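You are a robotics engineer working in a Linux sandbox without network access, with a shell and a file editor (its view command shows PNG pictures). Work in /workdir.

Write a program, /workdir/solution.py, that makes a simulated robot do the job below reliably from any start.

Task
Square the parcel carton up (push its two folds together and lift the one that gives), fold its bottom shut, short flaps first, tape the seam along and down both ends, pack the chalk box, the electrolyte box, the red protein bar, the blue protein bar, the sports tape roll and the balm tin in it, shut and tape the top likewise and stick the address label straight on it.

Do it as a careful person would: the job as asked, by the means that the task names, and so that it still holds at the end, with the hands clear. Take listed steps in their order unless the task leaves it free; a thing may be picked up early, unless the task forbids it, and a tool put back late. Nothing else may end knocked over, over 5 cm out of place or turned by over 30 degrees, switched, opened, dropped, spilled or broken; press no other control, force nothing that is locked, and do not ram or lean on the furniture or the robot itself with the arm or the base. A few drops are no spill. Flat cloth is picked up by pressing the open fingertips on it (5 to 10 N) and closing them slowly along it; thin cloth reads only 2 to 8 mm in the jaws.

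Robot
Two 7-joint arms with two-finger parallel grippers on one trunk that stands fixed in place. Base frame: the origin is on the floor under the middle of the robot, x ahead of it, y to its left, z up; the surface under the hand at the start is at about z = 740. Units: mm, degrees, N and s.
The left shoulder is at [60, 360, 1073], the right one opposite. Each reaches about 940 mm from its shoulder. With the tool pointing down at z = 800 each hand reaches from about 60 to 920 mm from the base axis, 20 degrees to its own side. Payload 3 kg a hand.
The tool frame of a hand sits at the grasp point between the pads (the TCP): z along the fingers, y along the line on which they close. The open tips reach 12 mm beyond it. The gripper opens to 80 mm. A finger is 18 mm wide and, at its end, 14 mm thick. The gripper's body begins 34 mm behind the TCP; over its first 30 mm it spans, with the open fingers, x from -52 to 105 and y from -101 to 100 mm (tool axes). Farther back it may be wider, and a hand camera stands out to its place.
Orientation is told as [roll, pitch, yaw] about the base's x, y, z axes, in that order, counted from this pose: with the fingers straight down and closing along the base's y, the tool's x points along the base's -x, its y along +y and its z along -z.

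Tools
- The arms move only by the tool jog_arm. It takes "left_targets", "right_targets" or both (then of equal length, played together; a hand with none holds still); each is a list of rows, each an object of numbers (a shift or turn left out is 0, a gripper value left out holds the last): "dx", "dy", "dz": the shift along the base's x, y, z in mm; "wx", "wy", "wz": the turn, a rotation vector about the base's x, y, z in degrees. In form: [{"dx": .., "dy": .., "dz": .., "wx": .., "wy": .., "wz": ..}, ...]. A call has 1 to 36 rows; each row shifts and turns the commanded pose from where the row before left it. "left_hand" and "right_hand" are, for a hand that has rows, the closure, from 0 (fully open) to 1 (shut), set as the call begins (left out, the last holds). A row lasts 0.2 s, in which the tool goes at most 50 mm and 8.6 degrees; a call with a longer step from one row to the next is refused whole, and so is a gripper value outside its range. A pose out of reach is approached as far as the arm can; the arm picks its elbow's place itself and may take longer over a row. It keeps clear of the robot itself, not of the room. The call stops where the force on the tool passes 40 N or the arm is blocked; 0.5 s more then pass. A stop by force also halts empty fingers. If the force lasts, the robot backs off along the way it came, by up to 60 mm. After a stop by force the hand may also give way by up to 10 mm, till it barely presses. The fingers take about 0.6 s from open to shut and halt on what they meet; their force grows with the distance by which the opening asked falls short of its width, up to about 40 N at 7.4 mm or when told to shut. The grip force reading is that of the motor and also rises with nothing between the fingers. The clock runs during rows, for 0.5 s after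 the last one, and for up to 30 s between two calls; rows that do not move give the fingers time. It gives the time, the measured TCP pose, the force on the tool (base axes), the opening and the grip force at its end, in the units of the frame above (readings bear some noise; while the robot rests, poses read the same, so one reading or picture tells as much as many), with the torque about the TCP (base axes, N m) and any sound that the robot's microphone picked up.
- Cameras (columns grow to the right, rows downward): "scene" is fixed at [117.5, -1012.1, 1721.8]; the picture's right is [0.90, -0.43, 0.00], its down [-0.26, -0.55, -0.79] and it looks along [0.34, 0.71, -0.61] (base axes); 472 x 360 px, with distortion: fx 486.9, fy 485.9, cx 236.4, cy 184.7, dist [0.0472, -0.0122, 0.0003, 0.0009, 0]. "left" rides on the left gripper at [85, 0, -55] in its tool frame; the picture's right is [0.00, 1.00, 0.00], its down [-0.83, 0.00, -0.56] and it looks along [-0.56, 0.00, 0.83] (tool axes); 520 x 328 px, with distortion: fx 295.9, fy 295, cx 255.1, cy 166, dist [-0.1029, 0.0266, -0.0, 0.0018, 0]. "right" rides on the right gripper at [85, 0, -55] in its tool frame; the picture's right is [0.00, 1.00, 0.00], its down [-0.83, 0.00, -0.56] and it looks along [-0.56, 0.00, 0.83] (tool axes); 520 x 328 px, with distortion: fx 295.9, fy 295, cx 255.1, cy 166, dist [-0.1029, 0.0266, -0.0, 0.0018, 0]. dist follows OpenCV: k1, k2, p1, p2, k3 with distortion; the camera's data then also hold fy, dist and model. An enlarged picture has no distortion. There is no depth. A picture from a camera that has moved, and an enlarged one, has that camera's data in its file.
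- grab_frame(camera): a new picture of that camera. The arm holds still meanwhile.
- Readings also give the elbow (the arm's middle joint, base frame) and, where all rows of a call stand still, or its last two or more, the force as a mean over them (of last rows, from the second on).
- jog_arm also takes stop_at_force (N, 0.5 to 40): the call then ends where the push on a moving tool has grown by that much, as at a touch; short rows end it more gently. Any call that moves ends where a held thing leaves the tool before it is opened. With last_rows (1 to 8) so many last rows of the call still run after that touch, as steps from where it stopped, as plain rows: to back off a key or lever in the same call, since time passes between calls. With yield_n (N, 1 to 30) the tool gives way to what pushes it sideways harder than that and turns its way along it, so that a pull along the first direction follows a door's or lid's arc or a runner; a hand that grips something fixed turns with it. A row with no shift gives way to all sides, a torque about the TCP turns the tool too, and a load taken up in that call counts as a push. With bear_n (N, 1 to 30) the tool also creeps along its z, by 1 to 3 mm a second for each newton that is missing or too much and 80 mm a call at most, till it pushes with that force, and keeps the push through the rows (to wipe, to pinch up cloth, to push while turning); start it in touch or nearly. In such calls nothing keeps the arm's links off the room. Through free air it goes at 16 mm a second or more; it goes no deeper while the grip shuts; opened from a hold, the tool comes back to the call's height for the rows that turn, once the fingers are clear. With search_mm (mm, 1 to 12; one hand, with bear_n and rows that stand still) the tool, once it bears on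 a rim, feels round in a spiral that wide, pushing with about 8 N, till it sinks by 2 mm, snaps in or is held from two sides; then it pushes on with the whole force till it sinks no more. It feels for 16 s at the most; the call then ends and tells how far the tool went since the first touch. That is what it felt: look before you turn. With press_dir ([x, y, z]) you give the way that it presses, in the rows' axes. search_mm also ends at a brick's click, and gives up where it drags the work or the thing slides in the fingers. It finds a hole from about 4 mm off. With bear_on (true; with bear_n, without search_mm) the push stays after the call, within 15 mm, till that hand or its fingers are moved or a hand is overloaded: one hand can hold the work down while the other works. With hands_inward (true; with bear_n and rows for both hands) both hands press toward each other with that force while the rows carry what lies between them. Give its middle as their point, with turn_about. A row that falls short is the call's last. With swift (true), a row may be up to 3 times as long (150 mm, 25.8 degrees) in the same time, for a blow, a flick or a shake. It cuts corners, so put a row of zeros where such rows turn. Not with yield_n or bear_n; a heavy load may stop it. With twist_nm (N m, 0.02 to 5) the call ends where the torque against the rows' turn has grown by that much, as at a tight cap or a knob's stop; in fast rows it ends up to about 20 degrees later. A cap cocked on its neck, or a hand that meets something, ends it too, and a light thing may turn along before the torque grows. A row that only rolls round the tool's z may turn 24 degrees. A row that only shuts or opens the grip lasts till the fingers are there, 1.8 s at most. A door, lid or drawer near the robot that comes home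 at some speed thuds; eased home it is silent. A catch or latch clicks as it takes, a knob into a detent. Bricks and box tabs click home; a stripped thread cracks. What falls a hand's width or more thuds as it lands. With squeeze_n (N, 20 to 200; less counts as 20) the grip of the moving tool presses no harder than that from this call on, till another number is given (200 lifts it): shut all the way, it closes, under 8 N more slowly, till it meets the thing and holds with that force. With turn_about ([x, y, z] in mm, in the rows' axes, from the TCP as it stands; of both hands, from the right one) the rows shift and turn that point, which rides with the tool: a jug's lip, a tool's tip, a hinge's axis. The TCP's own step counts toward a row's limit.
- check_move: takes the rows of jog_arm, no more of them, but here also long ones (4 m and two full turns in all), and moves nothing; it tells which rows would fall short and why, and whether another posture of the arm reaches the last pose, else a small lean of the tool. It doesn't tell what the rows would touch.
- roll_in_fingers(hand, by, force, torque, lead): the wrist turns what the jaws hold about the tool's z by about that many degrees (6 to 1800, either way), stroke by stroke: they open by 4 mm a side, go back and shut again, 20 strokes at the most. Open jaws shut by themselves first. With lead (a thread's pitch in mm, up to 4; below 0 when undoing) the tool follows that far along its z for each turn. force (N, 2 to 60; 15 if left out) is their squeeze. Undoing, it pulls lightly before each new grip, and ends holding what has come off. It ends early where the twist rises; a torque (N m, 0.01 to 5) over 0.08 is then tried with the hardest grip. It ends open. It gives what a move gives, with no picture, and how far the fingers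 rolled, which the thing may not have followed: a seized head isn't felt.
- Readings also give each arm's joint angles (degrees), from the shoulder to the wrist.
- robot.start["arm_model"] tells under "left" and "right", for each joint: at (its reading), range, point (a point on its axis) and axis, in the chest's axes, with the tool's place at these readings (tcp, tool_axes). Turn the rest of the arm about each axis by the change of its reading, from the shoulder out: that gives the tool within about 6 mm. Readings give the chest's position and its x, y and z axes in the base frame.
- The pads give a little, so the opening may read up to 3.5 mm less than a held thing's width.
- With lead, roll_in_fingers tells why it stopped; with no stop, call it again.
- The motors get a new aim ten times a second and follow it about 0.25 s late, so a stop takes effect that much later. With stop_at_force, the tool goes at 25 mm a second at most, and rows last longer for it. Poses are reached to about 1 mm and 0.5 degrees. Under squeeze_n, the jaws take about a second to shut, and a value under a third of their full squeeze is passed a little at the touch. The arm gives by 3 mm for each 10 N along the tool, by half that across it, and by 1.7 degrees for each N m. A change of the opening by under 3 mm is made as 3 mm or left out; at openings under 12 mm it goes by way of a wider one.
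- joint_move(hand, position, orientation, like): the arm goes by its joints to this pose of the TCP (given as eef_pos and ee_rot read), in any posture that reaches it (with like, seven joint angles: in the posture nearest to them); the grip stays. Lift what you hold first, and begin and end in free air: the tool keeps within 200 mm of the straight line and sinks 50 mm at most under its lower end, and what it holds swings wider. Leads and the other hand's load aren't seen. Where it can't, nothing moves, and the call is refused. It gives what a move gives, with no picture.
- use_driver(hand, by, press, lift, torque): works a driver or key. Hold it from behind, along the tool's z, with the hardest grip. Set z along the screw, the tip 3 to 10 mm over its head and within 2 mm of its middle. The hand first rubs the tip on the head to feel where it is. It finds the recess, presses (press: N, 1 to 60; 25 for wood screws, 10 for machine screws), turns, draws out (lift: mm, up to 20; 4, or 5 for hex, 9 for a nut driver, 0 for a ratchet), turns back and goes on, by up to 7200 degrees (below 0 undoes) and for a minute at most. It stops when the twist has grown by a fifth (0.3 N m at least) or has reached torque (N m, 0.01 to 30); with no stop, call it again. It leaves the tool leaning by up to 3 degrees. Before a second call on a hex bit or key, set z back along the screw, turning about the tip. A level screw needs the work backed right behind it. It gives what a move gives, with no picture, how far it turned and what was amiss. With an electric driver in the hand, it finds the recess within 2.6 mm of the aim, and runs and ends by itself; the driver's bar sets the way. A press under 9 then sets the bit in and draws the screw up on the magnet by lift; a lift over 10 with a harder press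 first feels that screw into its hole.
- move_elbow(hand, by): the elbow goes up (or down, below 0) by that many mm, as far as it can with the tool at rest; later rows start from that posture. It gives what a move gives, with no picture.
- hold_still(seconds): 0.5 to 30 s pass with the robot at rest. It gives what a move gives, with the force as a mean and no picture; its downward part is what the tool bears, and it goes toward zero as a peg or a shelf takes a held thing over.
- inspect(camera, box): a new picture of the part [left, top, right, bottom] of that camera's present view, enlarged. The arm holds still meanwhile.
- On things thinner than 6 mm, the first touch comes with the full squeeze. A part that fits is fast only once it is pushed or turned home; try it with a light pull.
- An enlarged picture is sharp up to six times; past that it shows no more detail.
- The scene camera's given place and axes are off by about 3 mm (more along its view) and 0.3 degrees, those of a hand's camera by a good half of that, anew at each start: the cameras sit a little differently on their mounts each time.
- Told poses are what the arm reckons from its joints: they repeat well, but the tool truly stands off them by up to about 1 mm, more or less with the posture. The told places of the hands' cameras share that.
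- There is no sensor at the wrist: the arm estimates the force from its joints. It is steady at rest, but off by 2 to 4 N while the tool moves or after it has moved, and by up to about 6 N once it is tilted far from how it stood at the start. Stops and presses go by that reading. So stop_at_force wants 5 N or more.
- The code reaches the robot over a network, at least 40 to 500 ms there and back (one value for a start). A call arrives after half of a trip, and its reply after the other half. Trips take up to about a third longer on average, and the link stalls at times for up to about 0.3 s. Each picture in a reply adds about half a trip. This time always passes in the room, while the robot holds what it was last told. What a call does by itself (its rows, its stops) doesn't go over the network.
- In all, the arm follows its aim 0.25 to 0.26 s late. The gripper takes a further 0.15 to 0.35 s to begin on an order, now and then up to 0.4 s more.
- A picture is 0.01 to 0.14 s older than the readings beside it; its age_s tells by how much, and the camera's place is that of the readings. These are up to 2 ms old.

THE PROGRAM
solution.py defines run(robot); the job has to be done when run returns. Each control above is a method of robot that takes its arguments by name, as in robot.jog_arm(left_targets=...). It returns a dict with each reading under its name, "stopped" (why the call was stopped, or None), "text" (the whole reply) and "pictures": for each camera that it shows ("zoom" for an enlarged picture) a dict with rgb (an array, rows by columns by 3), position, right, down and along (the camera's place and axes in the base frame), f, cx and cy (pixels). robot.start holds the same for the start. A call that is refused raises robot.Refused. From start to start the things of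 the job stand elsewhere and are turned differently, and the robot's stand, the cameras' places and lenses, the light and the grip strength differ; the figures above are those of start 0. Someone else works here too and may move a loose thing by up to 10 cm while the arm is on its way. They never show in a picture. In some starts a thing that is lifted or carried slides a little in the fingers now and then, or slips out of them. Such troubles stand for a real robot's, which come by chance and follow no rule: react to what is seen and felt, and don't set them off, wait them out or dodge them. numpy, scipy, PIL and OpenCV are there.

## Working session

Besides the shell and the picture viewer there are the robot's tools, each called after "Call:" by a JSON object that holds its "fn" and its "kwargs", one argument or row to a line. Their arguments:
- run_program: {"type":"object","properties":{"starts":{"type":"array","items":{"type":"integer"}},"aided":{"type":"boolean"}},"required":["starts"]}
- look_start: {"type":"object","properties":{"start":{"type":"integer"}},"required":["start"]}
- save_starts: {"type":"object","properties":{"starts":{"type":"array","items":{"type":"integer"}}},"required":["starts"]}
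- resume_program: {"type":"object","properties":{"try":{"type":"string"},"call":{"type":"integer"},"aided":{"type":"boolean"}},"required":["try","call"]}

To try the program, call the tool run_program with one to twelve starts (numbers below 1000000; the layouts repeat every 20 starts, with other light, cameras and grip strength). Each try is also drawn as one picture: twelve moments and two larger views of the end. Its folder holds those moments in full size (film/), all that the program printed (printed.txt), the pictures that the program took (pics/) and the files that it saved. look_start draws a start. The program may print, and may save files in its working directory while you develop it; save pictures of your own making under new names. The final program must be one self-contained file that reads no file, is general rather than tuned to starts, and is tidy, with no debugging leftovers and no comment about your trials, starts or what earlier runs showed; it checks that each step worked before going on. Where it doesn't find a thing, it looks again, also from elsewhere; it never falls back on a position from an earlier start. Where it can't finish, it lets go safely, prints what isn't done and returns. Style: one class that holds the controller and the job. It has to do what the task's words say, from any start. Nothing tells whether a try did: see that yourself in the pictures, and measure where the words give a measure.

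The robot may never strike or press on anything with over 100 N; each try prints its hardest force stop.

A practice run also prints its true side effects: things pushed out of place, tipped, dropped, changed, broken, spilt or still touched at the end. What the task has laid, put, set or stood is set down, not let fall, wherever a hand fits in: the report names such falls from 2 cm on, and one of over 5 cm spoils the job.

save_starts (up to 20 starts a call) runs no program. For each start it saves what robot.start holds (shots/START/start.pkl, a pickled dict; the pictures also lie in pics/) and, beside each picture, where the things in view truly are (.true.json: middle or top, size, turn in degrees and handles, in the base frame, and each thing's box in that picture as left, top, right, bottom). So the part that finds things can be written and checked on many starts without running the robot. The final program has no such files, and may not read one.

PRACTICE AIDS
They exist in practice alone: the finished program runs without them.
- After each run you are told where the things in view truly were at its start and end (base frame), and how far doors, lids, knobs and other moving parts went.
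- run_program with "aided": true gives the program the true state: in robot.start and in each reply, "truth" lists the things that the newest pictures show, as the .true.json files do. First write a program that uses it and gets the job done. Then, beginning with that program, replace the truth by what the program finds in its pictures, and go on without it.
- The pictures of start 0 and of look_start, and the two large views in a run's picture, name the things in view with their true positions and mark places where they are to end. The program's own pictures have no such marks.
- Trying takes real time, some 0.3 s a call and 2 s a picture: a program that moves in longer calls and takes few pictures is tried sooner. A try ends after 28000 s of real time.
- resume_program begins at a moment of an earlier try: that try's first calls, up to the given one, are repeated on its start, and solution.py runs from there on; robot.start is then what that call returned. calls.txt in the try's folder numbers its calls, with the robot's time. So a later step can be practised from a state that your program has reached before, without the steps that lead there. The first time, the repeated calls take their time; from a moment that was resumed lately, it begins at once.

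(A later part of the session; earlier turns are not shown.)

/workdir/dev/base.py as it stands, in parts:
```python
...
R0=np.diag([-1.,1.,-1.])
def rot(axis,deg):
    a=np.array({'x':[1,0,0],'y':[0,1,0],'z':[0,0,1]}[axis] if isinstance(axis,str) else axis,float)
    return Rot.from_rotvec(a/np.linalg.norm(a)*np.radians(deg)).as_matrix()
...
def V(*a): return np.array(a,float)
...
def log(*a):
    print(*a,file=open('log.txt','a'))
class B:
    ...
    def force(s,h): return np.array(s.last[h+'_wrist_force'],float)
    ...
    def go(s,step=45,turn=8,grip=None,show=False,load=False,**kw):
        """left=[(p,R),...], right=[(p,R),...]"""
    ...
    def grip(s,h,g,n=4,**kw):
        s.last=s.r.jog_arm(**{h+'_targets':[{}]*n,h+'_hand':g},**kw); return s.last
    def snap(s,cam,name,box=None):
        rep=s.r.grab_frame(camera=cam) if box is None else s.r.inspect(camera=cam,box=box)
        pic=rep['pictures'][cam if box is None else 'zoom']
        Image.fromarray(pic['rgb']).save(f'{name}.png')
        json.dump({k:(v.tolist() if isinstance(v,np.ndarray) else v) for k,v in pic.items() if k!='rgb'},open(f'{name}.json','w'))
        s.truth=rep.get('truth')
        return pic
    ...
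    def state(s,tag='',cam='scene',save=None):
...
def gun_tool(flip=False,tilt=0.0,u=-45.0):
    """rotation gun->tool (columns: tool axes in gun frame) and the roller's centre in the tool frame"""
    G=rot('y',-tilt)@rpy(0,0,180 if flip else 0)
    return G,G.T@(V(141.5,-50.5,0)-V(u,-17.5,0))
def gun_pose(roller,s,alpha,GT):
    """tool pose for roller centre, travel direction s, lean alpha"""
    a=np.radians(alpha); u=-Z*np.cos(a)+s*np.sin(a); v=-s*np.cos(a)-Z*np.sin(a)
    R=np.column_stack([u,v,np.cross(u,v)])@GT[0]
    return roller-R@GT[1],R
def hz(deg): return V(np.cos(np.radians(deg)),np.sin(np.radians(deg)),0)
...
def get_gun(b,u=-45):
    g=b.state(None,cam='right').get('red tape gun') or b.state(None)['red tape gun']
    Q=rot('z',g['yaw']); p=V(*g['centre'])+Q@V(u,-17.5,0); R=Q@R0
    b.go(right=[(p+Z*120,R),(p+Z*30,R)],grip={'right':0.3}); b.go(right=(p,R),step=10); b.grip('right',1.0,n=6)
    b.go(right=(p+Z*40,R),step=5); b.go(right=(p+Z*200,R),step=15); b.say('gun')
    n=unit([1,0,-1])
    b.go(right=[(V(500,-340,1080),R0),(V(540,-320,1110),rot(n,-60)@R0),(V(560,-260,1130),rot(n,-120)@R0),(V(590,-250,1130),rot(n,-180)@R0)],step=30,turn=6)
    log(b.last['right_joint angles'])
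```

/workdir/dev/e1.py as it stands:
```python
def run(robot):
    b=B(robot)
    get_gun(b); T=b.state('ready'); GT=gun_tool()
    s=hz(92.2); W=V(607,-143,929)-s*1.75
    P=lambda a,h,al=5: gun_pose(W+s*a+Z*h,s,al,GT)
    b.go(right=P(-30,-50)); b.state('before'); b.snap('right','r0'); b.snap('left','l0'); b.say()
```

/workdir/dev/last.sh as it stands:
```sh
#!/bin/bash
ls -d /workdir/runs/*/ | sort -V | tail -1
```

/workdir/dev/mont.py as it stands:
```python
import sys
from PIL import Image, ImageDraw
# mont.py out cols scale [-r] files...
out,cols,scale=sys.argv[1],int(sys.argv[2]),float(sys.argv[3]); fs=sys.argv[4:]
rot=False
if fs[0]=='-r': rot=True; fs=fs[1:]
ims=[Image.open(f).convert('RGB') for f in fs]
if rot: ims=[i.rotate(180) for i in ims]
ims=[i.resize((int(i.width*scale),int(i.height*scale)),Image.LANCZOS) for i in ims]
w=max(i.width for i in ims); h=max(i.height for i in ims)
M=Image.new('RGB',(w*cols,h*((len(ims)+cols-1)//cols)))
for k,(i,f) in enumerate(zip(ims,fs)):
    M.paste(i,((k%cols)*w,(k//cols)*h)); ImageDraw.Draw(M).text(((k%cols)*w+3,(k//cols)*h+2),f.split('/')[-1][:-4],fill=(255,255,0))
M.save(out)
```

```bash
cd /workdir; d=$(dev/last.sh); cut -c1-300 $d/log.txt | tail -42; tail -3 $d/calls.txt; python3 dev/mont.py /tmp/m.png 3 1 $d/r0.png $d/l0.png $(ls $d/film/* | tail -1)
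```

```text
81 119.2 s grab_frame
82 119.4 s grab_frame
83 119.5 s grab_framecut: /workdir/runs/036_start2//log.txt: No such file or directory
Traceback (most recent call last):
  File "/workdir/dev/mont.py", line 7, in <module>
    ims=[Image.open(f).convert('RGB') for f in fs]
         ~~~~~~~~~~^^^
FileNotFoundError: [Errno 2] No such file or directory: '/workdir/runs/036_start2//r0.png'
```

View /tmp/m.png

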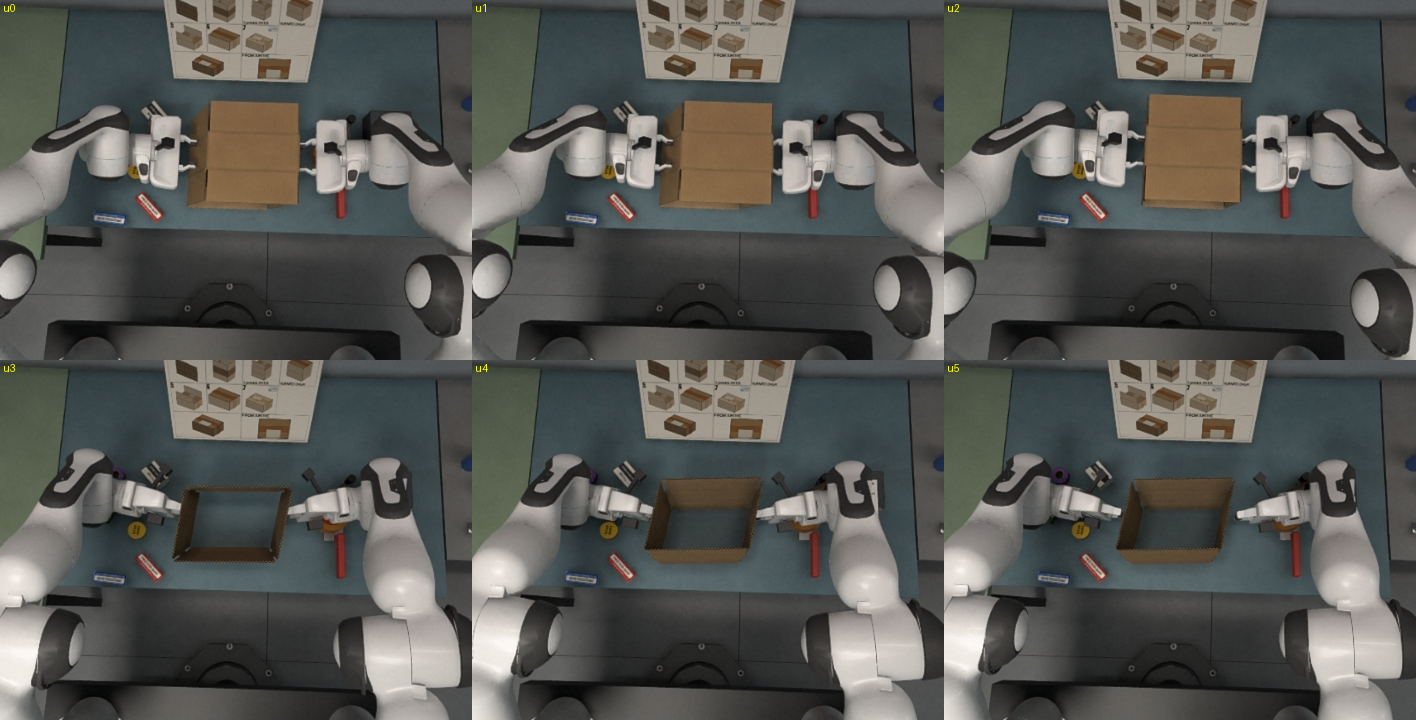

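```bash
cd /workdir; python3 - <<'E'
s=open('/workdir/dev/base.py').read()
s=s.replace("""    g=b.state(None,cam='right').get('red tape gun') or b.state(None)['red tape gun']
""","""    for q in (V(600,-340,1080),V(560,-400,1100),V(680,-300,1100),V(500,-300,1150)):
        b.go(right=(q,R0)); g=b.state(None,cam='right').get('red tape gun') or b.state(None).get('red tape gun')
        if g: break
    log(g)
""")
open('/workdir/dev/base.py','w').write(s)
E
cat dev/base.py dev/e1.py > solution.py; rm /tmp/m.png
```

```text
(no output)
```

Call:
{"fn": "resume_program", "kwargs": {
  "try": "035_start2",
  "call": 81,
  "aided": true
}}

```text
start 2: the program ran to its end; ended at 142 s after 14 calls; force stops 0; side effects: starter back bottom is still touched; starter front bottom is still touched; parcel gun is still touched; picture: runs/037_start2/film.png
truly, at the start (base frame, mm): parcel carton middle [638.0, 65.0, 742.0], turned -90.0 degrees; chalk box middle [781.0, 230.0, 757.0], turned -137.0 degrees; parcel carton inside top [593.0, 65.0, 828.0], turned -90.0 degrees; electrolyte box middle [664.0, 394.0, 753.0], turned -116.0 degrees; red protein bar middle [500.0, 233.0, 749.0], turned -135.0 degrees; blue protein bar middle [462.0, 345.0, 749.0], turned 85.0 degrees; sports tape roll middle [777.0, 352.0, 752.0], turned -139.0 degrees; balm tin middle [608.0, 276.0, 751.0], turned 174.0 degrees; address label middle [713.0, -465.0, 815.0], turned -90.0 degrees; red tape gun middle [637.0, -306.0, 769.0], turned 2.0 degrees; parcel carton back wall middle [638.0, -105.0, 752.0], turned to 178.0 degrees (shut 90.0, open 0.0); parcel carton back top flap middle [732.0, -105.0, 752.0], turned to 0.0 degrees (shut 90.0, open 0.0); parcel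 carton back bottom flap middle [544.0, -105.0, 752.0], turned to 0.0 degrees (shut 90.0, open 0.0); label feeder middle [739.0, -465.0, 777.0], turned -90.0 degrees; parcel carton front top flap middle [732.0, 65.0, 742.0], turned to 0.0 degrees (shut 90.0, open 0.0); parcel carton front bottom flap middle [544.0, 65.0, 742.0], turned to 0.0 degrees (shut 90.0, open 0.0)
truly, at the end (base frame, mm): parcel carton middle [516.0, -24.0, 876.0], turned -88.0 degrees; chalk box middle [781.0, 231.0, 757.0], turned -138.0 degrees; parcel carton inside top [603.0, -20.0, 921.0], turned -88.0 degrees; electrolyte box middle [664.0, 394.0, 753.0], turned -116.0 degrees; sports tape roll middle [777.0, 352.0, 752.0], turned -139.0 degrees; address label middle [713.0, -465.0, 815.0], turned -90.0 degrees; parcel carton left bottom flap middle [599.0, 58.0, 923.0], turned to 90.0 degrees (shut 90.0, open 0.0); red tape gun middle [627.0, -238.0, 1017.0], turned 16.0 degrees; parcel carton left wall middle [598.0, 101.0, 876.0], turned to 89.6 degrees (shut 90.0, open 0.0); parcel carton front bottom flap middle [559.0, -22.0, 927.0], turned to 90.3 degrees (shut 90.0, open 0.0); parcel carton back bottom flap middle [646.0, -20.0, 927.0], turned to 90.3 degrees (shut 90.0, open 0.0); parcel carton back wall middle [689.0, -18.0, 876.0], turned to 90.4 degrees (shut 90.0, open 0.0); parcel carton right bottom flap middle [606.0, -99.0, 923.0], turned to 90.0 degrees (shut 90.0, open 0.0); parcel carton front top flap middle [516.0, -24.0, 783.0], turned to 0.8 degrees (shut 90.0, open 0.0); parcel carton right wall middle [607.0, -143.0, 876.0], turned to 89.6 degrees (shut 90.0, open 0.0); label feeder middle [739.0, -465.0, 777.0], turned -90.0 degrees
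truly, parts that move: parcel carton back wall turns from 90 (shut) to 0 (open) degrees: 178 at the start, 90.4 to 178 on the way, 90.4 at the end; parcel carton back top flap turns from 90 (shut) to 0 (open) degrees: 0 at the start, 0 to 0 on the way, 0 at the end; parcel carton back bottom flap turns from 90 (shut) to 0 (open) degrees: 0 at the start, 0 to 90.3 on the way, 90.3 at the end; parcel carton front top flap turns from 90 (shut) to 0 (open) degrees: 0 at the start, 0 to 1 on the way, 0.8 at the end; parcel carton front bottom flap turns from 90 (shut) to 0 (open) degrees: 0 at the start, 0 to 90.3 on the way, 90.3 at the end; parcel carton left bottom flap turns from 90 (shut) to 0 (open) degrees: 89.7 at the start, 89.7 to 90 on the way, 90 at the end; parcel carton left wall turns from 90 (shut) to 0 (open) degrees: 89.6 at the start, 89.6 to 89.6 on the way, 89.6 at the end; parcel carton right bottom flap turns from 90 (shut) to 0 (open) degrees: 89.7 at the start, 89.7 to 90 on the way, 90 at the end
```

```bash
cd /workdir; d=$(dev/last.sh); cut -c1-300 $d/log.txt | tail -42; tail -3 $d/calls.txt; python3 dev/mont.py /tmp/m.png 3 1 $d/r0.png $d/l0.png $(ls $d/film/* | tail -1)
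```

```text
{'name': 'red tape gun', 'centre': [650.0, -347.0, 769.0], 'size': [307.0, 125.0, 58.0], 'yaw': 2.0, 'tilt': 0, 'foot_top_z': [740.0, 798.0], 'handles': [[558.0, -367.0, 769.0]]}
gun t 130.8 | l p[599.5, 62.9, 943.4] r[0.1, -25.0, -87.1] F[-1.3, -0.7, 11.9] o63.0 | r p[604.8, -365.7, 970.1] r[0.1, 0.2, 1.6] F[1.8, -0.1, -6.4] o22.0
[41.4, -18.9, -26.5, 147.7, -156.9, 44.9, -25.3]
ready c [516.0, -24.0, 876.0] -88.0 90 fbf=90.3 ftf=0.9 kbf=90.3 kw=90.4 lbf=90.0 lw=89.6 rbf=90.0 rw=89.6 FL [-1, 0, 12] FR [2, -1, -4]
before c [516.0, -24.0, 876.0] -88.0 90 fbf=90.3 ftf=0.8 kbf=90.3 kw=90.4 lbf=90.0 lw=89.6 rbf=90.0 rw=89.6 FL [-1, 0, 11] FR [2, 1, -2]
 t 141.4 | l p[599.6, 62.9, 943.3] r[0.1, -25.0, -87.1] F[-1.2, -0.5, 11.4] o63.0 | r p[610.1, -225.1, 1062.3] r[-90.1, 85.2, 92.1] F[1.8, 1.2, -2.4] o22.0
93 141.4 s grab_frame
94 141.6 s grab_frame
95 141.8 s grab_frame
```

View /tmp/m.png

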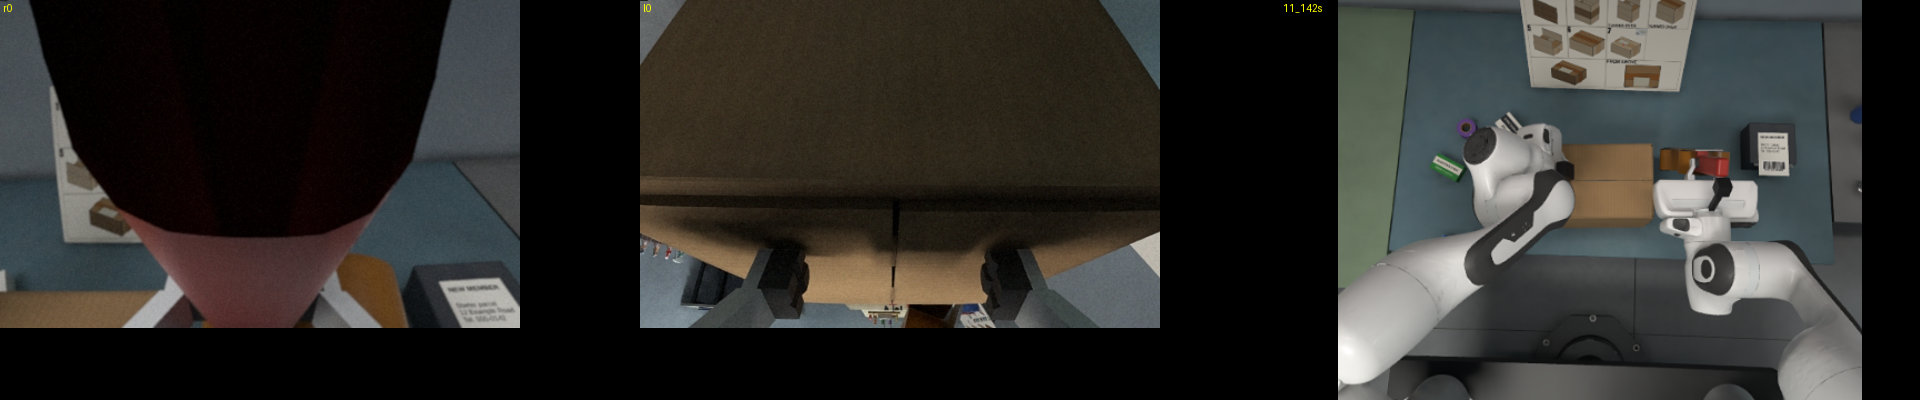

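```bash
cd /workdir; grep -h -i "tilt\|gun" runs/01[1-5]_start19/log.txt runs/01[1-5]_start19/printed.txt 2>/dev/null | cut -c1-220 | head -40; d=$(dev/last.sh); cat $d/calls.txt | tail -15 | tr '\n' ';'
```

```text
{'name': 'red tape gun', 'centre': [535.0, -337.0, 769.0], 'size': [307.0, 125.0, 58.0], 'yaw': -3.0, 'tilt': 0, 'foot_top_z': [740.0, 798.0], 'handles': [[441.0, -350.0, 769.0]]}
{'name': 'red tape gun', 'centre': [550.0, -125.0, 997.0], 'size': [307.0, 125.0, 58.0], 'yaw': -92.0, 'tilt': 90, 'foot_top_z': [834.0, 1159.0], 'handles': [[551.0, -91.0, 1086.0]]}
[{'name': 'red tape gun', 'centre': [550.0, -125.0, 997.0], 'size': [307.0, 125.0, 58.0], 'yaw': -92.0, 'tilt': 90, 'foot_top_z': [834.0, 1159.0], 'handles': [[551.0, -91.0, 1086.0]]}]
[{'name': 'red tape gun', 'centre': [549.0, 26.0, 942.0], 'size': [307.0, 125.0, 58.0], 'yaw': -92.0, 'tilt': 90, 'foot_top_z': [780.0, 1104.0], 'handles': [[550.0, 59.0, 1031.0]]}]
[('red tape gun', [499.0, -51.0, 939.0], -92.0, 90)]
[('red tape gun', [519.0, -100.0, 940.0], -90.0, 90)]
[('red tape gun', [539.0, 15.0, 936.0], -90.0, 90)]
[('red tape gun', [559.0, -130.0, 897.0], 90.0, 90)]
[('red tape gun', [579.0, -161.0, 855.0], 92.0, 89)]
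81 119.2 s grab_frame;82 120.3 s jog_arm;83 120.3 s grab_frame;84 122.5 s jog_arm;85 123.7 s jog_arm;86 125.8 s jog_arm;87 128.0 s jog_arm;88 130.8 s jog_arm;89 138.6 s jog_arm;90 139.4 s jog_arm;91 139.5 s grab_frame;92 141.4 s jog_arm;93 141.4 s grab_frame;94 141.6 s grab_frame;95 141.8 s grab_frame;
```

View /workdir/runs/037_start2/film.png

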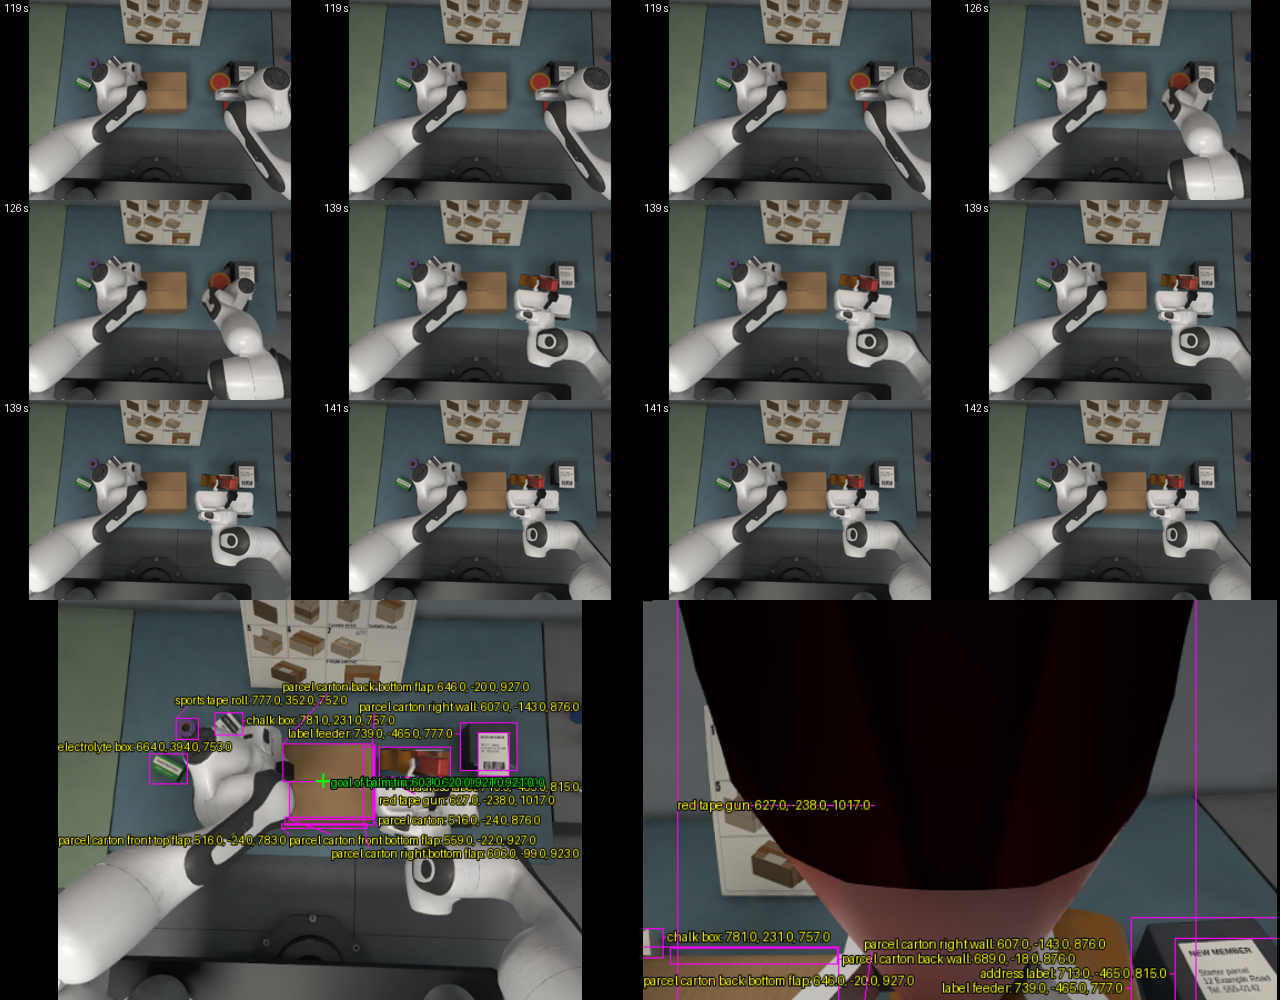

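```bash
cd /workdir
cat > dev/e1.py <<'E'
def run(robot):
    b=B(robot)
    def see():
        return b.state(None,cam='right').get('red tape gun') or b.state(None).get('red tape gun')
    for u,tilt,z in ((-32,0,769),(-36,0,762),(-40,-25,767),(-36,15,769),(-45,0,769)):
        b.go(right=(V(600,-340,1080),R0)); g=see()
        Q=rot('z',g['yaw']); p=V(*g['centre'][:2],z)+Q@V(u,-17.5,0); R=Q@rot('y',-tilt)@R0
        b.go(right=[(p+Z*120,R),(p+Z*30,R)],grip={'right':0.4}); b.go(right=(p,R),step=10); b.grip('right',1.0,n=6)
        t0=V(*b.last['right_ft_torque']); f0=b.force('right')
        b.go(right=(p+Z*20,R),step=4); robot.hold_still(seconds=2); b.last=robot.hold_still(seconds=0.5)
        g2=see(); log(u,tilt,z,'grip',b.last['right_grasp_force'],b.last['right_opening'],'dF',(b.force('right')-f0).round(1),'dT',(V(*b.last['right_ft_torque'])-t0).round(2),g['centre'],g2 and (g2['centre'],g2['tilt'],g2['foot_top_z']))
        b.snap('right',f'g{u}_{tilt}')
        b.go(right=(p+Z*70,R),step=10); robot.hold_still(seconds=2); b.last=robot.hold_still(seconds=0.5)
        g2=see(); log('   dF',(b.force('right')-f0).round(1),'dT',(V(*b.last['right_ft_torque'])-t0).round(2),g2 and (g2['centre'],g2['tilt'],g2['foot_top_z']))
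        b.go(right=(p,R),step=8); b.grip('right',0.4); b.go(right=(p+Z*120,R))
E
cat dev/base.py dev/e1.py > solution.py; rm /tmp/m.png
```

```text
(no output)
```

Call:
{"fn": "resume_program", "kwargs": {
  "try": "035_start2",
  "call": 81,
  "aided": true
}}

```text
start 2: the program ran to its end; ended at 241 s after 85 calls; force stops 0; side effects: starter back bottom is still touched; starter front bottom is still touched; picture: runs/038_start2/film.png
truly, at the start (base frame, mm): parcel carton middle [638.0, 65.0, 742.0], turned -90.0 degrees; chalk box middle [781.0, 230.0, 757.0], turned -137.0 degrees; parcel carton inside top [593.0, 65.0, 828.0], turned -90.0 degrees; electrolyte box middle [664.0, 394.0, 753.0], turned -116.0 degrees; red protein bar middle [500.0, 233.0, 749.0], turned -135.0 degrees; blue protein bar middle [462.0, 345.0, 749.0], turned 85.0 degrees; sports tape roll middle [777.0, 352.0, 752.0], turned -139.0 degrees; balm tin middle [608.0, 276.0, 751.0], turned 174.0 degrees; address label middle [713.0, -465.0, 815.0], turned -90.0 degrees; red tape gun middle [637.0, -306.0, 769.0], turned 2.0 degrees; parcel carton back wall middle [638.0, -105.0, 752.0], turned to 178.0 degrees (shut 90.0, open 0.0); parcel carton back top flap middle [732.0, -105.0, 752.0], turned to 0.0 degrees (shut 90.0, open 0.0); parcel carton back bottom flap middle [544.0, -105.0, 752.0], turned to 0.0 degrees (shut 90.0, open 0.0); label feeder middle [739.0, -465.0, 777.0], turned -90.0 degrees; parcel carton front top flap middle [732.0, 65.0, 742.0], turned to 0.0 degrees (shut 90.0, open 0.0); parcel carton front bottom flap middle [544.0, 65.0, 742.0], turned to 0.0 degrees (shut 90.0, open 0.0)
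truly, at the end (base frame, mm): parcel carton middle [516.0, -24.0, 876.0], turned -88.0 degrees; chalk box middle [781.0, 231.0, 757.0], turned -138.0 degrees; parcel carton inside top [602.0, -20.0, 921.0], turned -88.0 degrees; electrolyte box middle [664.0, 394.0, 753.0], turned -116.0 degrees; sports tape roll middle [777.0, 352.0, 752.0], turned -139.0 degrees; address label middle [713.0, -465.0, 815.0], turned -90.0 degrees; parcel carton left bottom flap middle [599.0, 58.0, 923.0], turned to 90.0 degrees (shut 90.0, open 0.0); parcel carton left wall middle [598.0, 101.0, 876.0], turned to 89.6 degrees (shut 90.0, open 0.0); parcel carton front bottom flap middle [559.0, -22.0, 927.0], turned to 90.3 degrees (shut 90.0, open 0.0); parcel carton back bottom flap middle [646.0, -20.0, 927.0], turned to 90.3 degrees (shut 90.0, open 0.0); red tape gun middle [658.0, -350.0, 769.0], turned 3.0 degrees; parcel carton right bottom flap middle [606.0, -99.0, 923.0], turned to 90.0 degrees (shut 90.0, open 0.0); label feeder middle [739.0, -465.0, 777.0], turned -90.0 degrees; parcel carton front top flap middle [516.0, -24.0, 783.0], turned to 0.9 degrees (shut 90.0, open 0.0); parcel carton right wall middle [607.0, -143.0, 876.0], turned to 89.6 degrees (shut 90.0, open 0.0); parcel carton right top flap middle [607.0, -143.0, 787.0], turned to -0.0 degrees (shut 90.0, open 0.0)
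truly, parts that move: parcel carton back wall turns from 90 (shut) to 0 (open) degrees: 178 at the start, 90.4 to 178 on the way, 90.4 at the end; parcel carton back top flap turns from 90 (shut) to 0 (open) degrees: 0 at the start, 0 to 0 on the way, 0 at the end; parcel carton back bottom flap turns from 90 (shut) to 0 (open) degrees: 0 at the start, 0 to 90.3 on the way, 90.3 at the end; parcel carton front top flap turns from 90 (shut) to 0 (open) degrees: 0 at the start, 0 to 1.4 on the way, 0.9 at the end; parcel carton front bottom flap turns from 90 (shut) to 0 (open) degrees: 0 at the start, 0 to 90.3 on the way, 90.3 at the end; parcel carton left bottom flap turns from 90 (shut) to 0 (open) degrees: 89.7 at the start, 89.7 to 90 on the way, 90 at the end; parcel carton left wall turns from 90 (shut) to 0 (open) degrees: 89.6 at the start, 89.6 to 89.6 on the way, 89.6 at the end; parcel carton right bottom flap turns from 90 (shut) to 0 (open) degrees: 89.7 at the start, 89.7 to 90 on the way, 90 at the end
```

```bash
cd /workdir; d=$(dev/last.sh); cut -c1-300 $d/log.txt | tail -42; python3 dev/mont.py /tmp/m.png 3 0.8 $d/g-*.png
```

```text
-32 0 769 grip 22.8 22.0 dF [-0.4  0.3 -5.1] dT [-0.01  0.33 -0.17] [650.0, -347.0, 769.0] ([650.0, -347.0, 788.0], 0, [758.0, 817.0])
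   dF [-1.2  0.7 -4.9] dT [ 0.04  0.3  -0.13] ([649.0, -348.0, 826.0], 19, [749.0, 904.0])
-36 0 762 grip 23.4 22.0 dF [-1.1 -0.1 -7.3] dT [-0.23  0.2  -0.12] [653.0, -348.0, 769.0] ([654.0, -348.0, 783.0], 6, [739.0, 828.0])
   dF [ 0.   1.3 -6.5] dT [-0.14  0.42  0.08] ([654.0, -348.0, 829.0], 15, [761.0, 897.0])
-40 -25 767 grip 23.1 22.0 dF [  4.5  -1.5 -17.5] dT [ 0.65  0.25 -0.14] [655.0, -348.0, 769.0] ([652.0, -347.0, 775.0], 2, [739.0, 811.0])
   dF [  7.3  -0.3 -24.2] dT [0.87 1.25 0.38] ([654.0, -347.0, 829.0], 4, [790.0, 869.0])
-36 15 769 grip 22.5 22.0 dF [-0.8  0.  -9.3] dT [-0.01 -0.08  0.32] [656.0, -349.0, 769.0] ([657.0, -349.0, 785.0], 4, [746.0, 824.0])
   dF [ 0.4  1.2 -7.1] dT [-0.15  0.04  0.37] ([657.0, -349.0, 837.0], 3, [800.0, 874.0])
-45 0 769 grip 23.0 22.0 dF [ 1.7  0.6 -6. ] dT [-0.15  0.12  0.13] [656.0, -349.0, 769.0] ([656.0, -349.0, 783.0], 6, [739.0, 827.0])
   dF [ 1.   0.9 -5.7] dT [0.   0.21 0.08] ([654.0, -349.0, 822.0], 19, [743.0, 900.0])
```

View /tmp/m.png

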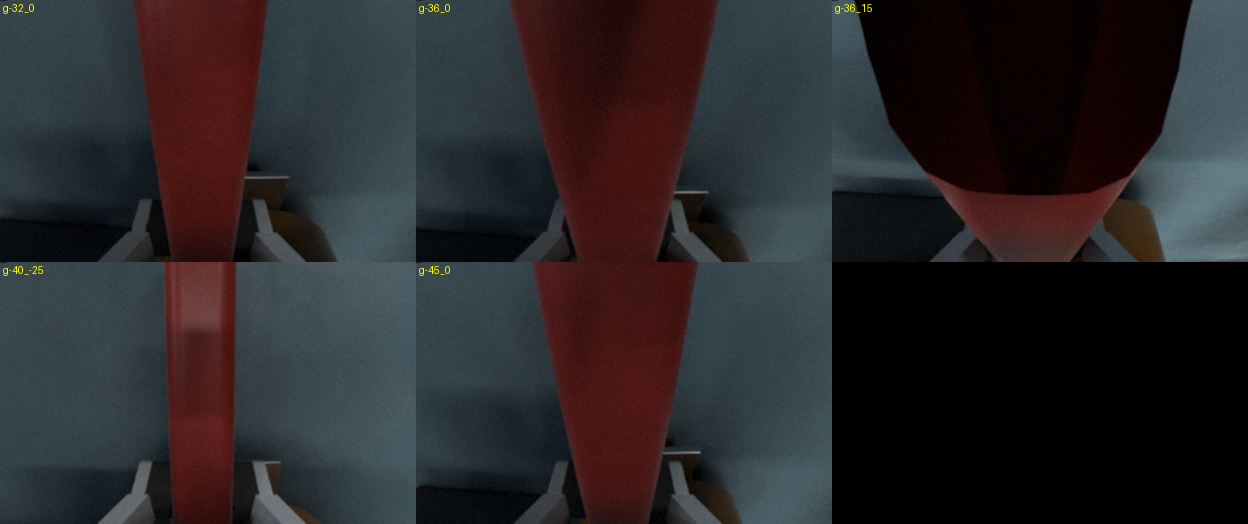

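```bash
cd /workdir
cat > dev/e1.py <<'E'
def run(robot):
    b=B(robot); GT=gun_tool(tilt=19.5)
    s=hz(92.2); W=V(607,-143,929)-s*1.75
    P=lambda a,h,al=5: gun_pose(W+s*a+Z*h,s,al,GT)
    def st(tag):
        T=b.state(tag); g=T.get('red tape gun'); log('     ',g and (g['centre'],g['yaw'],g['tilt']),b.last['right_ft_torque'],b.last['right_opening'],[l for l in b.last['text'].split('\n') if 'sound' in l or 'hear' in l],[k for k in T if 'tape' in k and k not in('red tape gun','sports tape roll')])
        b.snap('scene',tag,[170,110,350,230])
    b.go(right=P(-30,-50),step=15); st('before'); log(b.last['right_joint angles'],P(-30,-50)[0]+P(-30,-50)[1]@GT[0].T@V(45,17.5,0))
    for a in (-14,-10,-6,-3): b.go(right=P(a,-50),step=2,load=True); st(f'a{a}')
    for h in (-30,-10,0): b.go(right=P(-5,h),step=4,load=True); st(f'h{h}')
    b.go(right=[P(-8*np.cos(t),10.5*np.sin(t)) for t in np.radians([20,40,60,75,90])],load=True); st('edge')
    for a in (20,50,80): b.go(right=P(a,10.5),step=6,load=True); st(f't{a}')
    b.snap('left','l1')
E
cat dev/base.py dev/e1.py > solution.py; rm /tmp/m.png
```

```text
(no output)
```

Call:
{"fn": "resume_program", "kwargs": {
  "try": "037_start2",
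  "call": 95,
  "aided": true
}}

```text
start 2: the program ran to its end; ended at 165 s after 37 calls; force stops 0; side effects: starter back bottom is still touched; starter front bottom is still touched; parcel gun is still touched; picture: runs/039_start2/film.png
truly, at the start (base frame, mm): parcel carton middle [638.0, 65.0, 742.0], turned -90.0 degrees; chalk box middle [781.0, 230.0, 757.0], turned -137.0 degrees; parcel carton inside top [593.0, 65.0, 828.0], turned -90.0 degrees; electrolyte box middle [664.0, 394.0, 753.0], turned -116.0 degrees; red protein bar middle [500.0, 233.0, 749.0], turned -135.0 degrees; blue protein bar middle [462.0, 345.0, 749.0], turned 85.0 degrees; sports tape roll middle [777.0, 352.0, 752.0], turned -139.0 degrees; balm tin middle [608.0, 276.0, 751.0], turned 174.0 degrees; address label middle [713.0, -465.0, 815.0], turned -90.0 degrees; red tape gun middle [637.0, -306.0, 769.0], turned 2.0 degrees; parcel carton back wall middle [638.0, -105.0, 752.0], turned to 178.0 degrees (shut 90.0, open 0.0); parcel carton back top flap middle [732.0, -105.0, 752.0], turned to 0.0 degrees (shut 90.0, open 0.0); parcel carton back bottom flap middle [544.0, -105.0, 752.0], turned to 0.0 degrees (shut 90.0, open 0.0); label feeder middle [739.0, -465.0, 777.0], turned -90.0 degrees; parcel carton front top flap middle [732.0, 65.0, 742.0], turned to 0.0 degrees (shut 90.0, open 0.0); parcel carton front bottom flap middle [544.0, 65.0, 742.0], turned to 0.0 degrees (shut 90.0, open 0.0)
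truly, at the end (base frame, mm): parcel carton middle [516.0, -24.0, 876.0], turned -88.0 degrees; chalk box middle [781.0, 231.0, 757.0], turned -138.0 degrees; parcel carton inside top [602.0, -20.0, 921.0], turned -88.0 degrees; electrolyte box middle [664.0, 394.0, 753.0], turned -116.0 degrees; sports tape roll middle [777.0, 352.0, 752.0], turned -139.0 degrees; address label middle [713.0, -465.0, 815.0], turned -90.0 degrees; parcel carton left bottom flap middle [599.0, 58.0, 923.0], turned to 90.0 degrees (shut 90.0, open 0.0); red tape gun middle [610.0, -149.0, 1085.0], turned -94.0 degrees; parcel carton left wall middle [598.0, 101.0, 876.0], turned to 89.6 degrees (shut 90.0, open 0.0); parcel carton front bottom flap middle [559.0, -22.0, 927.0], turned to 90.3 degrees (shut 90.0, open 0.0); parcel carton back bottom flap middle [646.0, -20.0, 927.0], turned to 90.3 degrees (shut 90.0, open 0.0); parcel carton right bottom flap middle [606.0, -99.0, 923.0], turned to 90.0 degrees (shut 90.0, open 0.0); parcel carton front top flap middle [516.0, -24.0, 783.0], turned to 0.9 degrees (shut 90.0, open 0.0); parcel carton right wall middle [607.0, -143.0, 876.0], turned to 89.6 degrees (shut 90.0, open 0.0); leaflet middle [1007.0, -25.0, 873.0], turned -90.0 degrees
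truly, parts that move: parcel carton back wall turns from 90 (shut) to 0 (open) degrees: 178 at the start, 90.4 to 178 on the way, 90.4 at the end; parcel carton back top flap turns from 90 (shut) to 0 (open) degrees: 0 at the start, 0 to 0 on the way, 0 at the end; parcel carton back bottom flap turns from 90 (shut) to 0 (open) degrees: 0 at the start, 0 to 90.3 on the way, 90.3 at the end; parcel carton front top flap turns from 90 (shut) to 0 (open) degrees: 0 at the start, 0 to 1 on the way, 0.9 at the end; parcel carton front bottom flap turns from 90 (shut) to 0 (open) degrees: 0 at the start, 0 to 90.3 on the way, 90.3 at the end; parcel carton left bottom flap turns from 90 (shut) to 0 (open) degrees: 89.7 at the start, 89.7 to 90 on the way, 90 at the end; parcel carton left wall turns from 90 (shut) to 0 (open) degrees: 89.6 at the start, 89.6 to 89.6 on the way, 89.6 at the end; parcel carton right bottom flap turns from 90 (shut) to 0 (open) degrees: 89.7 at the start, 89.7 to 90 on the way, 90 at the end
```

```bash
cd /workdir; d=$(dev/last.sh); cut -c1-300 $d/log.txt | sed 's/fbf.*FL/FL/' | tail -42; tail -2 $d/calls.txt; python3 dev/mont.py /tmp/m.png 3 0.9 $d/a-3.png $d/h0.png $d/edge.png $d/t50.png $d/t80.png $d/l1.png
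```

```text
before c [516.0, -24.0, 876.0] -88.0 90 FL [-1, -1, 12] FR [1, 0, -5]
      ([612.0, -236.0, 1014.0], 96.0, 90) [0.02, -0.19, -0.18] 22.0 [] []
[42.0, -6.4, -28.0, 136.7, -153.5, 24.6, -18.5] [ 610.6234395  -237.32079626 1015.56018477]
a-14 c [516.0, -24.0, 876.0] -88.0 90 FL [-1, -1, 12] FR [2, -1, -4]
      ([611.0, -220.0, 1013.0], 96.0, 90) [0.04, 0.01, -0.18] 22.0 [] []
a-10 c [516.0, -24.0, 876.0] -88.0 90 FL [-1, -1, 12] FR [2, -3, -4]
      ([611.0, -217.0, 1014.0], 96.0, 90) [-0.29, -0.11, -0.18] 22.0 [] []
a-6 c [516.0, -24.0, 876.0] -88.0 90 FL [-1, -1, 11] FR [2, -4, -5]
      ([611.0, -215.0, 1014.0], 105.0, 89) [-0.67, -0.24, -0.23] 22.0 [] []
a-3 c [516.0, -24.0, 876.0] -88.0 90 FL [-2, -1, 12] FR [2, -4, -5]
      ([611.0, -213.0, 1014.0], 113.0, 89) [-0.69, -0.22, -0.24] 22.2 [] []
h-30 c [516.0, -24.0, 876.0] -88.0 90 FL [-1, 0, 12] FR [1, -3, -6]
      ([610.0, -213.0, 1033.0], 113.0, 89) [-0.59, -0.4, -0.35] 22.5 ['heard: rip'] []
h-10 c [516.0, -24.0, 876.0] -88.0 90 FL [-1, -1, 12] FR [1, -2, -6]
      ([610.0, -213.0, 1053.0], 114.0, 89) [-0.57, -0.43, -0.35] 22.2 [] []
h0 c [516.0, -24.0, 876.0] -88.0 90 FL [-1, 0, 12] FR [1, -3, -5]
      ([610.0, -213.0, 1064.0], 113.0, 89) [-0.53, -0.3, -0.28] 22.2 [] []
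edge c [516.0, -24.0, 876.0] -88.0 90 FL [-1, -1, 12] FR [0, -4, -2]
      ([610.0, -208.0, 1074.0], 105.0, 89) [-0.45, -0.24, -0.22] 22.0 ['heard: rip'] []
t20 c [516.0, -24.0, 876.0] -88.0 90 FL [-1, -1, 11] FR [3, -7, 2]
      ([610.0, -194.0, 1078.0], -123.0, 89) [-0.66, -0.2, 0.02] 23.8 [] []
t50 c [516.0, -24.0, 876.0] -88.0 90 FL [-1, 0, 11] FR [2, -7, 4]
      ([611.0, -171.0, 1084.0], -97.0, 88) [-0.94, -0.46, -0.17] 27.2 [] []
t80 c [516.0, -24.0, 876.0] -88.0 90 FL [-2, 0, 11] FR [2, -8, 4]
      ([610.0, -149.0, 1085.0], -94.0, 86) [-1.22, -0.48, -0.05] 31.2 [] []
131 164.5 s inspect
132 164.7 s grab_frame
```

View /tmp/m.png

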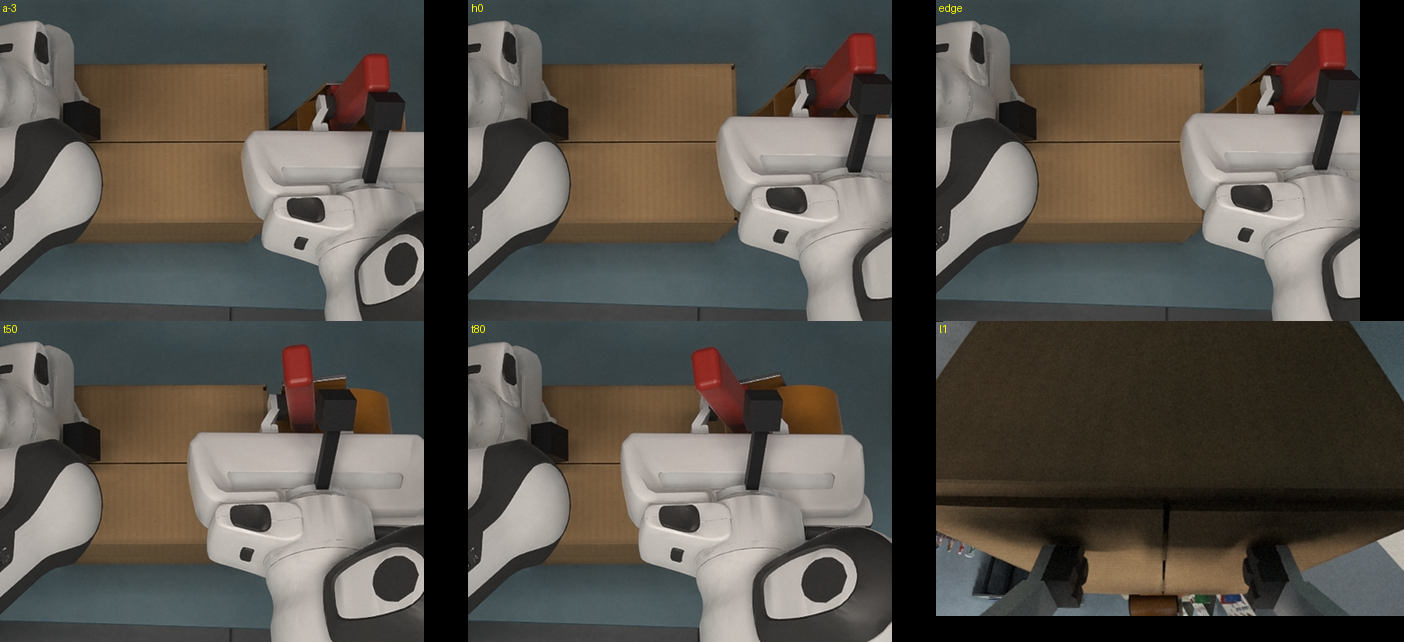

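```bash
cd /workdir
cat > dev/e1.py <<'E'
def run(robot):
    b=B(robot); GT=gun_tool(tilt=19.5)
    s=hz(92.2); W=V(607,-143,929)-s*1.75
    P=lambda a,h,al=5: gun_pose(W+s*a+Z*h,s,al,GT)
    def st(tag,pic=True):
        snd=[l for l in b.last['text'].split('\n') if 'heard' in l]
        T=b.state(tag); g=T.get('red tape gun'); log('     ',g and (g['centre'],g['yaw'],g['tilt']),b.last['right_ft_torque'],b.last['right_opening'],snd,[k for k in T if 'tape' in k and k not in('red tape gun','sports tape roll')])
        if pic: b.snap('scene',tag,[170,110,350,230])
    b.go(right=P(-30,-50),step=15); b.go(right=P(-14,-50),step=5)
    b.go(right=P(-8,-50),step=2,load=True); st('a-8',0)
    b.go(right=P(-8,0),step=6,load=True); st('h0',0)
    b.go(right=[P(-8,10),P(-6,16),P(4,17),P(14,16)],step=4,load=True); st('edge',0)
    for h in (13,11): b.go(right=P(14,h,10),step=2,load=True); st(f'h{h}',0)
    for a in (30,60,90): b.go(right=P(a,11,10),step=6,load=True); st(f't{a}',0)
    p,R=b.cmd['left']
    b.go(left=[(p+Z*30+s*10,R),(p+Z*100+s*200,R),(V(560,380,1150),R)],step=15); st('left_off')
    for a in (130,170,210): b.go(right=P(a,11,10),step=8,load=True); st(f't{a}')
E
cat dev/base.py dev/e1.py > solution.py; rm /tmp/m.png
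```

```text
(no output)
```

Call:
{"fn": "resume_program", "kwargs": {
  "try": "037_start2",
  "call": 95,
  "aided": true
}}

```text
start 2: the program ran to its end; ended at 172 s after 30 calls; force stops 0; side effects: parcel gun is still touched; picture: runs/040_start2/film.png
truly, at the start (base frame, mm): parcel carton middle [638.0, 65.0, 742.0], turned -90.0 degrees; chalk box middle [781.0, 230.0, 757.0], turned -137.0 degrees; parcel carton inside top [593.0, 65.0, 828.0], turned -90.0 degrees; electrolyte box middle [664.0, 394.0, 753.0], turned -116.0 degrees; red protein bar middle [500.0, 233.0, 749.0], turned -135.0 degrees; blue protein bar middle [462.0, 345.0, 749.0], turned 85.0 degrees; sports tape roll middle [777.0, 352.0, 752.0], turned -139.0 degrees; balm tin middle [608.0, 276.0, 751.0], turned 174.0 degrees; address label middle [713.0, -465.0, 815.0], turned -90.0 degrees; red tape gun middle [637.0, -306.0, 769.0], turned 2.0 degrees; parcel carton back wall middle [638.0, -105.0, 752.0], turned to 178.0 degrees (shut 90.0, open 0.0); parcel carton back top flap middle [732.0, -105.0, 752.0], turned to 0.0 degrees (shut 90.0, open 0.0); parcel carton back bottom flap middle [544.0, -105.0, 752.0], turned to 0.0 degrees (shut 90.0, open 0.0); label feeder middle [739.0, -465.0, 777.0], turned -90.0 degrees; parcel carton front top flap middle [732.0, 65.0, 742.0], turned to 0.0 degrees (shut 90.0, open 0.0); parcel carton front bottom flap middle [544.0, 65.0, 742.0], turned to 0.0 degrees (shut 90.0, open 0.0)
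truly, at the end (base frame, mm): chalk box middle [781.0, 231.0, 757.0], turned -138.0 degrees; parcel carton inside top [602.0, -20.0, 921.0], turned -88.0 degrees; electrolyte box middle [664.0, 394.0, 753.0], turned -116.0 degrees; red protein bar middle [500.0, 233.0, 749.0], turned -135.0 degrees; blue protein bar middle [462.0, 345.0, 749.0], turned 85.0 degrees; sports tape roll middle [777.0, 352.0, 752.0], turned -139.0 degrees; balm tin middle [608.0, 276.0, 751.0], turned 174.0 degrees; address label middle [713.0, -465.0, 815.0], turned -90.0 degrees; red tape gun middle [602.0, -8.0, 1071.0], turned 97.0 degrees; parcel carton front bottom flap middle [559.0, -22.0, 927.0], turned to 90.2 degrees (shut 90.0, open 0.0); parcel carton back bottom flap middle [646.0, -20.0, 927.0], turned to 90.3 degrees (shut 90.0, open 0.0); parcel carton left bottom flap middle [599.0, 58.0, 923.0], turned to 90.0 degrees (shut 90.0, open 0.0); parcel carton right bottom flap middle [606.0, -99.0, 923.0], turned to 90.0 degrees (shut 90.0, open 0.0); parcel carton back wall middle [689.0, -18.0, 876.0], turned to 90.4 degrees (shut 90.0, open 0.0); parcel carton left wall middle [598.0, 101.0, 876.0], turned to 89.6 degrees (shut 90.0, open 0.0); parcel carton right wall middle [607.0, -143.0, 876.0], turned to 89.6 degrees (shut 90.0, open 0.0)
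truly, parts that move: parcel carton back wall turns from 90 (shut) to 0 (open) degrees: 178 at the start, 90.4 to 178 on the way, 90.4 at the end; parcel carton back top flap turns from 90 (shut) to 0 (open) degrees: 0 at the start, 0 to 0 on the way, 0 at the end; parcel carton back bottom flap turns from 90 (shut) to 0 (open) degrees: 0 at the start, 0 to 90.3 on the way, 90.3 at the end; parcel carton front top flap turns from 90 (shut) to 0 (open) degrees: 0 at the start, 0 to 1 on the way, 1 at the end; parcel carton front bottom flap turns from 90 (shut) to 0 (open) degrees: 0 at the start, 0 to 90.3 on the way, 90.2 at the end; parcel carton left bottom flap turns from 90 (shut) to 0 (open) degrees: 90 at the start, 90 to 90 on the way, 90 at the end; parcel carton left wall turns from 90 (shut) to 0 (open) degrees: 89.6 at the start, 89.6 to 89.6 on the way, 89.6 at the end; parcel carton right bottom flap turns from 90 (shut) to 0 (open) degrees: 90 at the start, 90 to 90 on the way, 90 at the end
```

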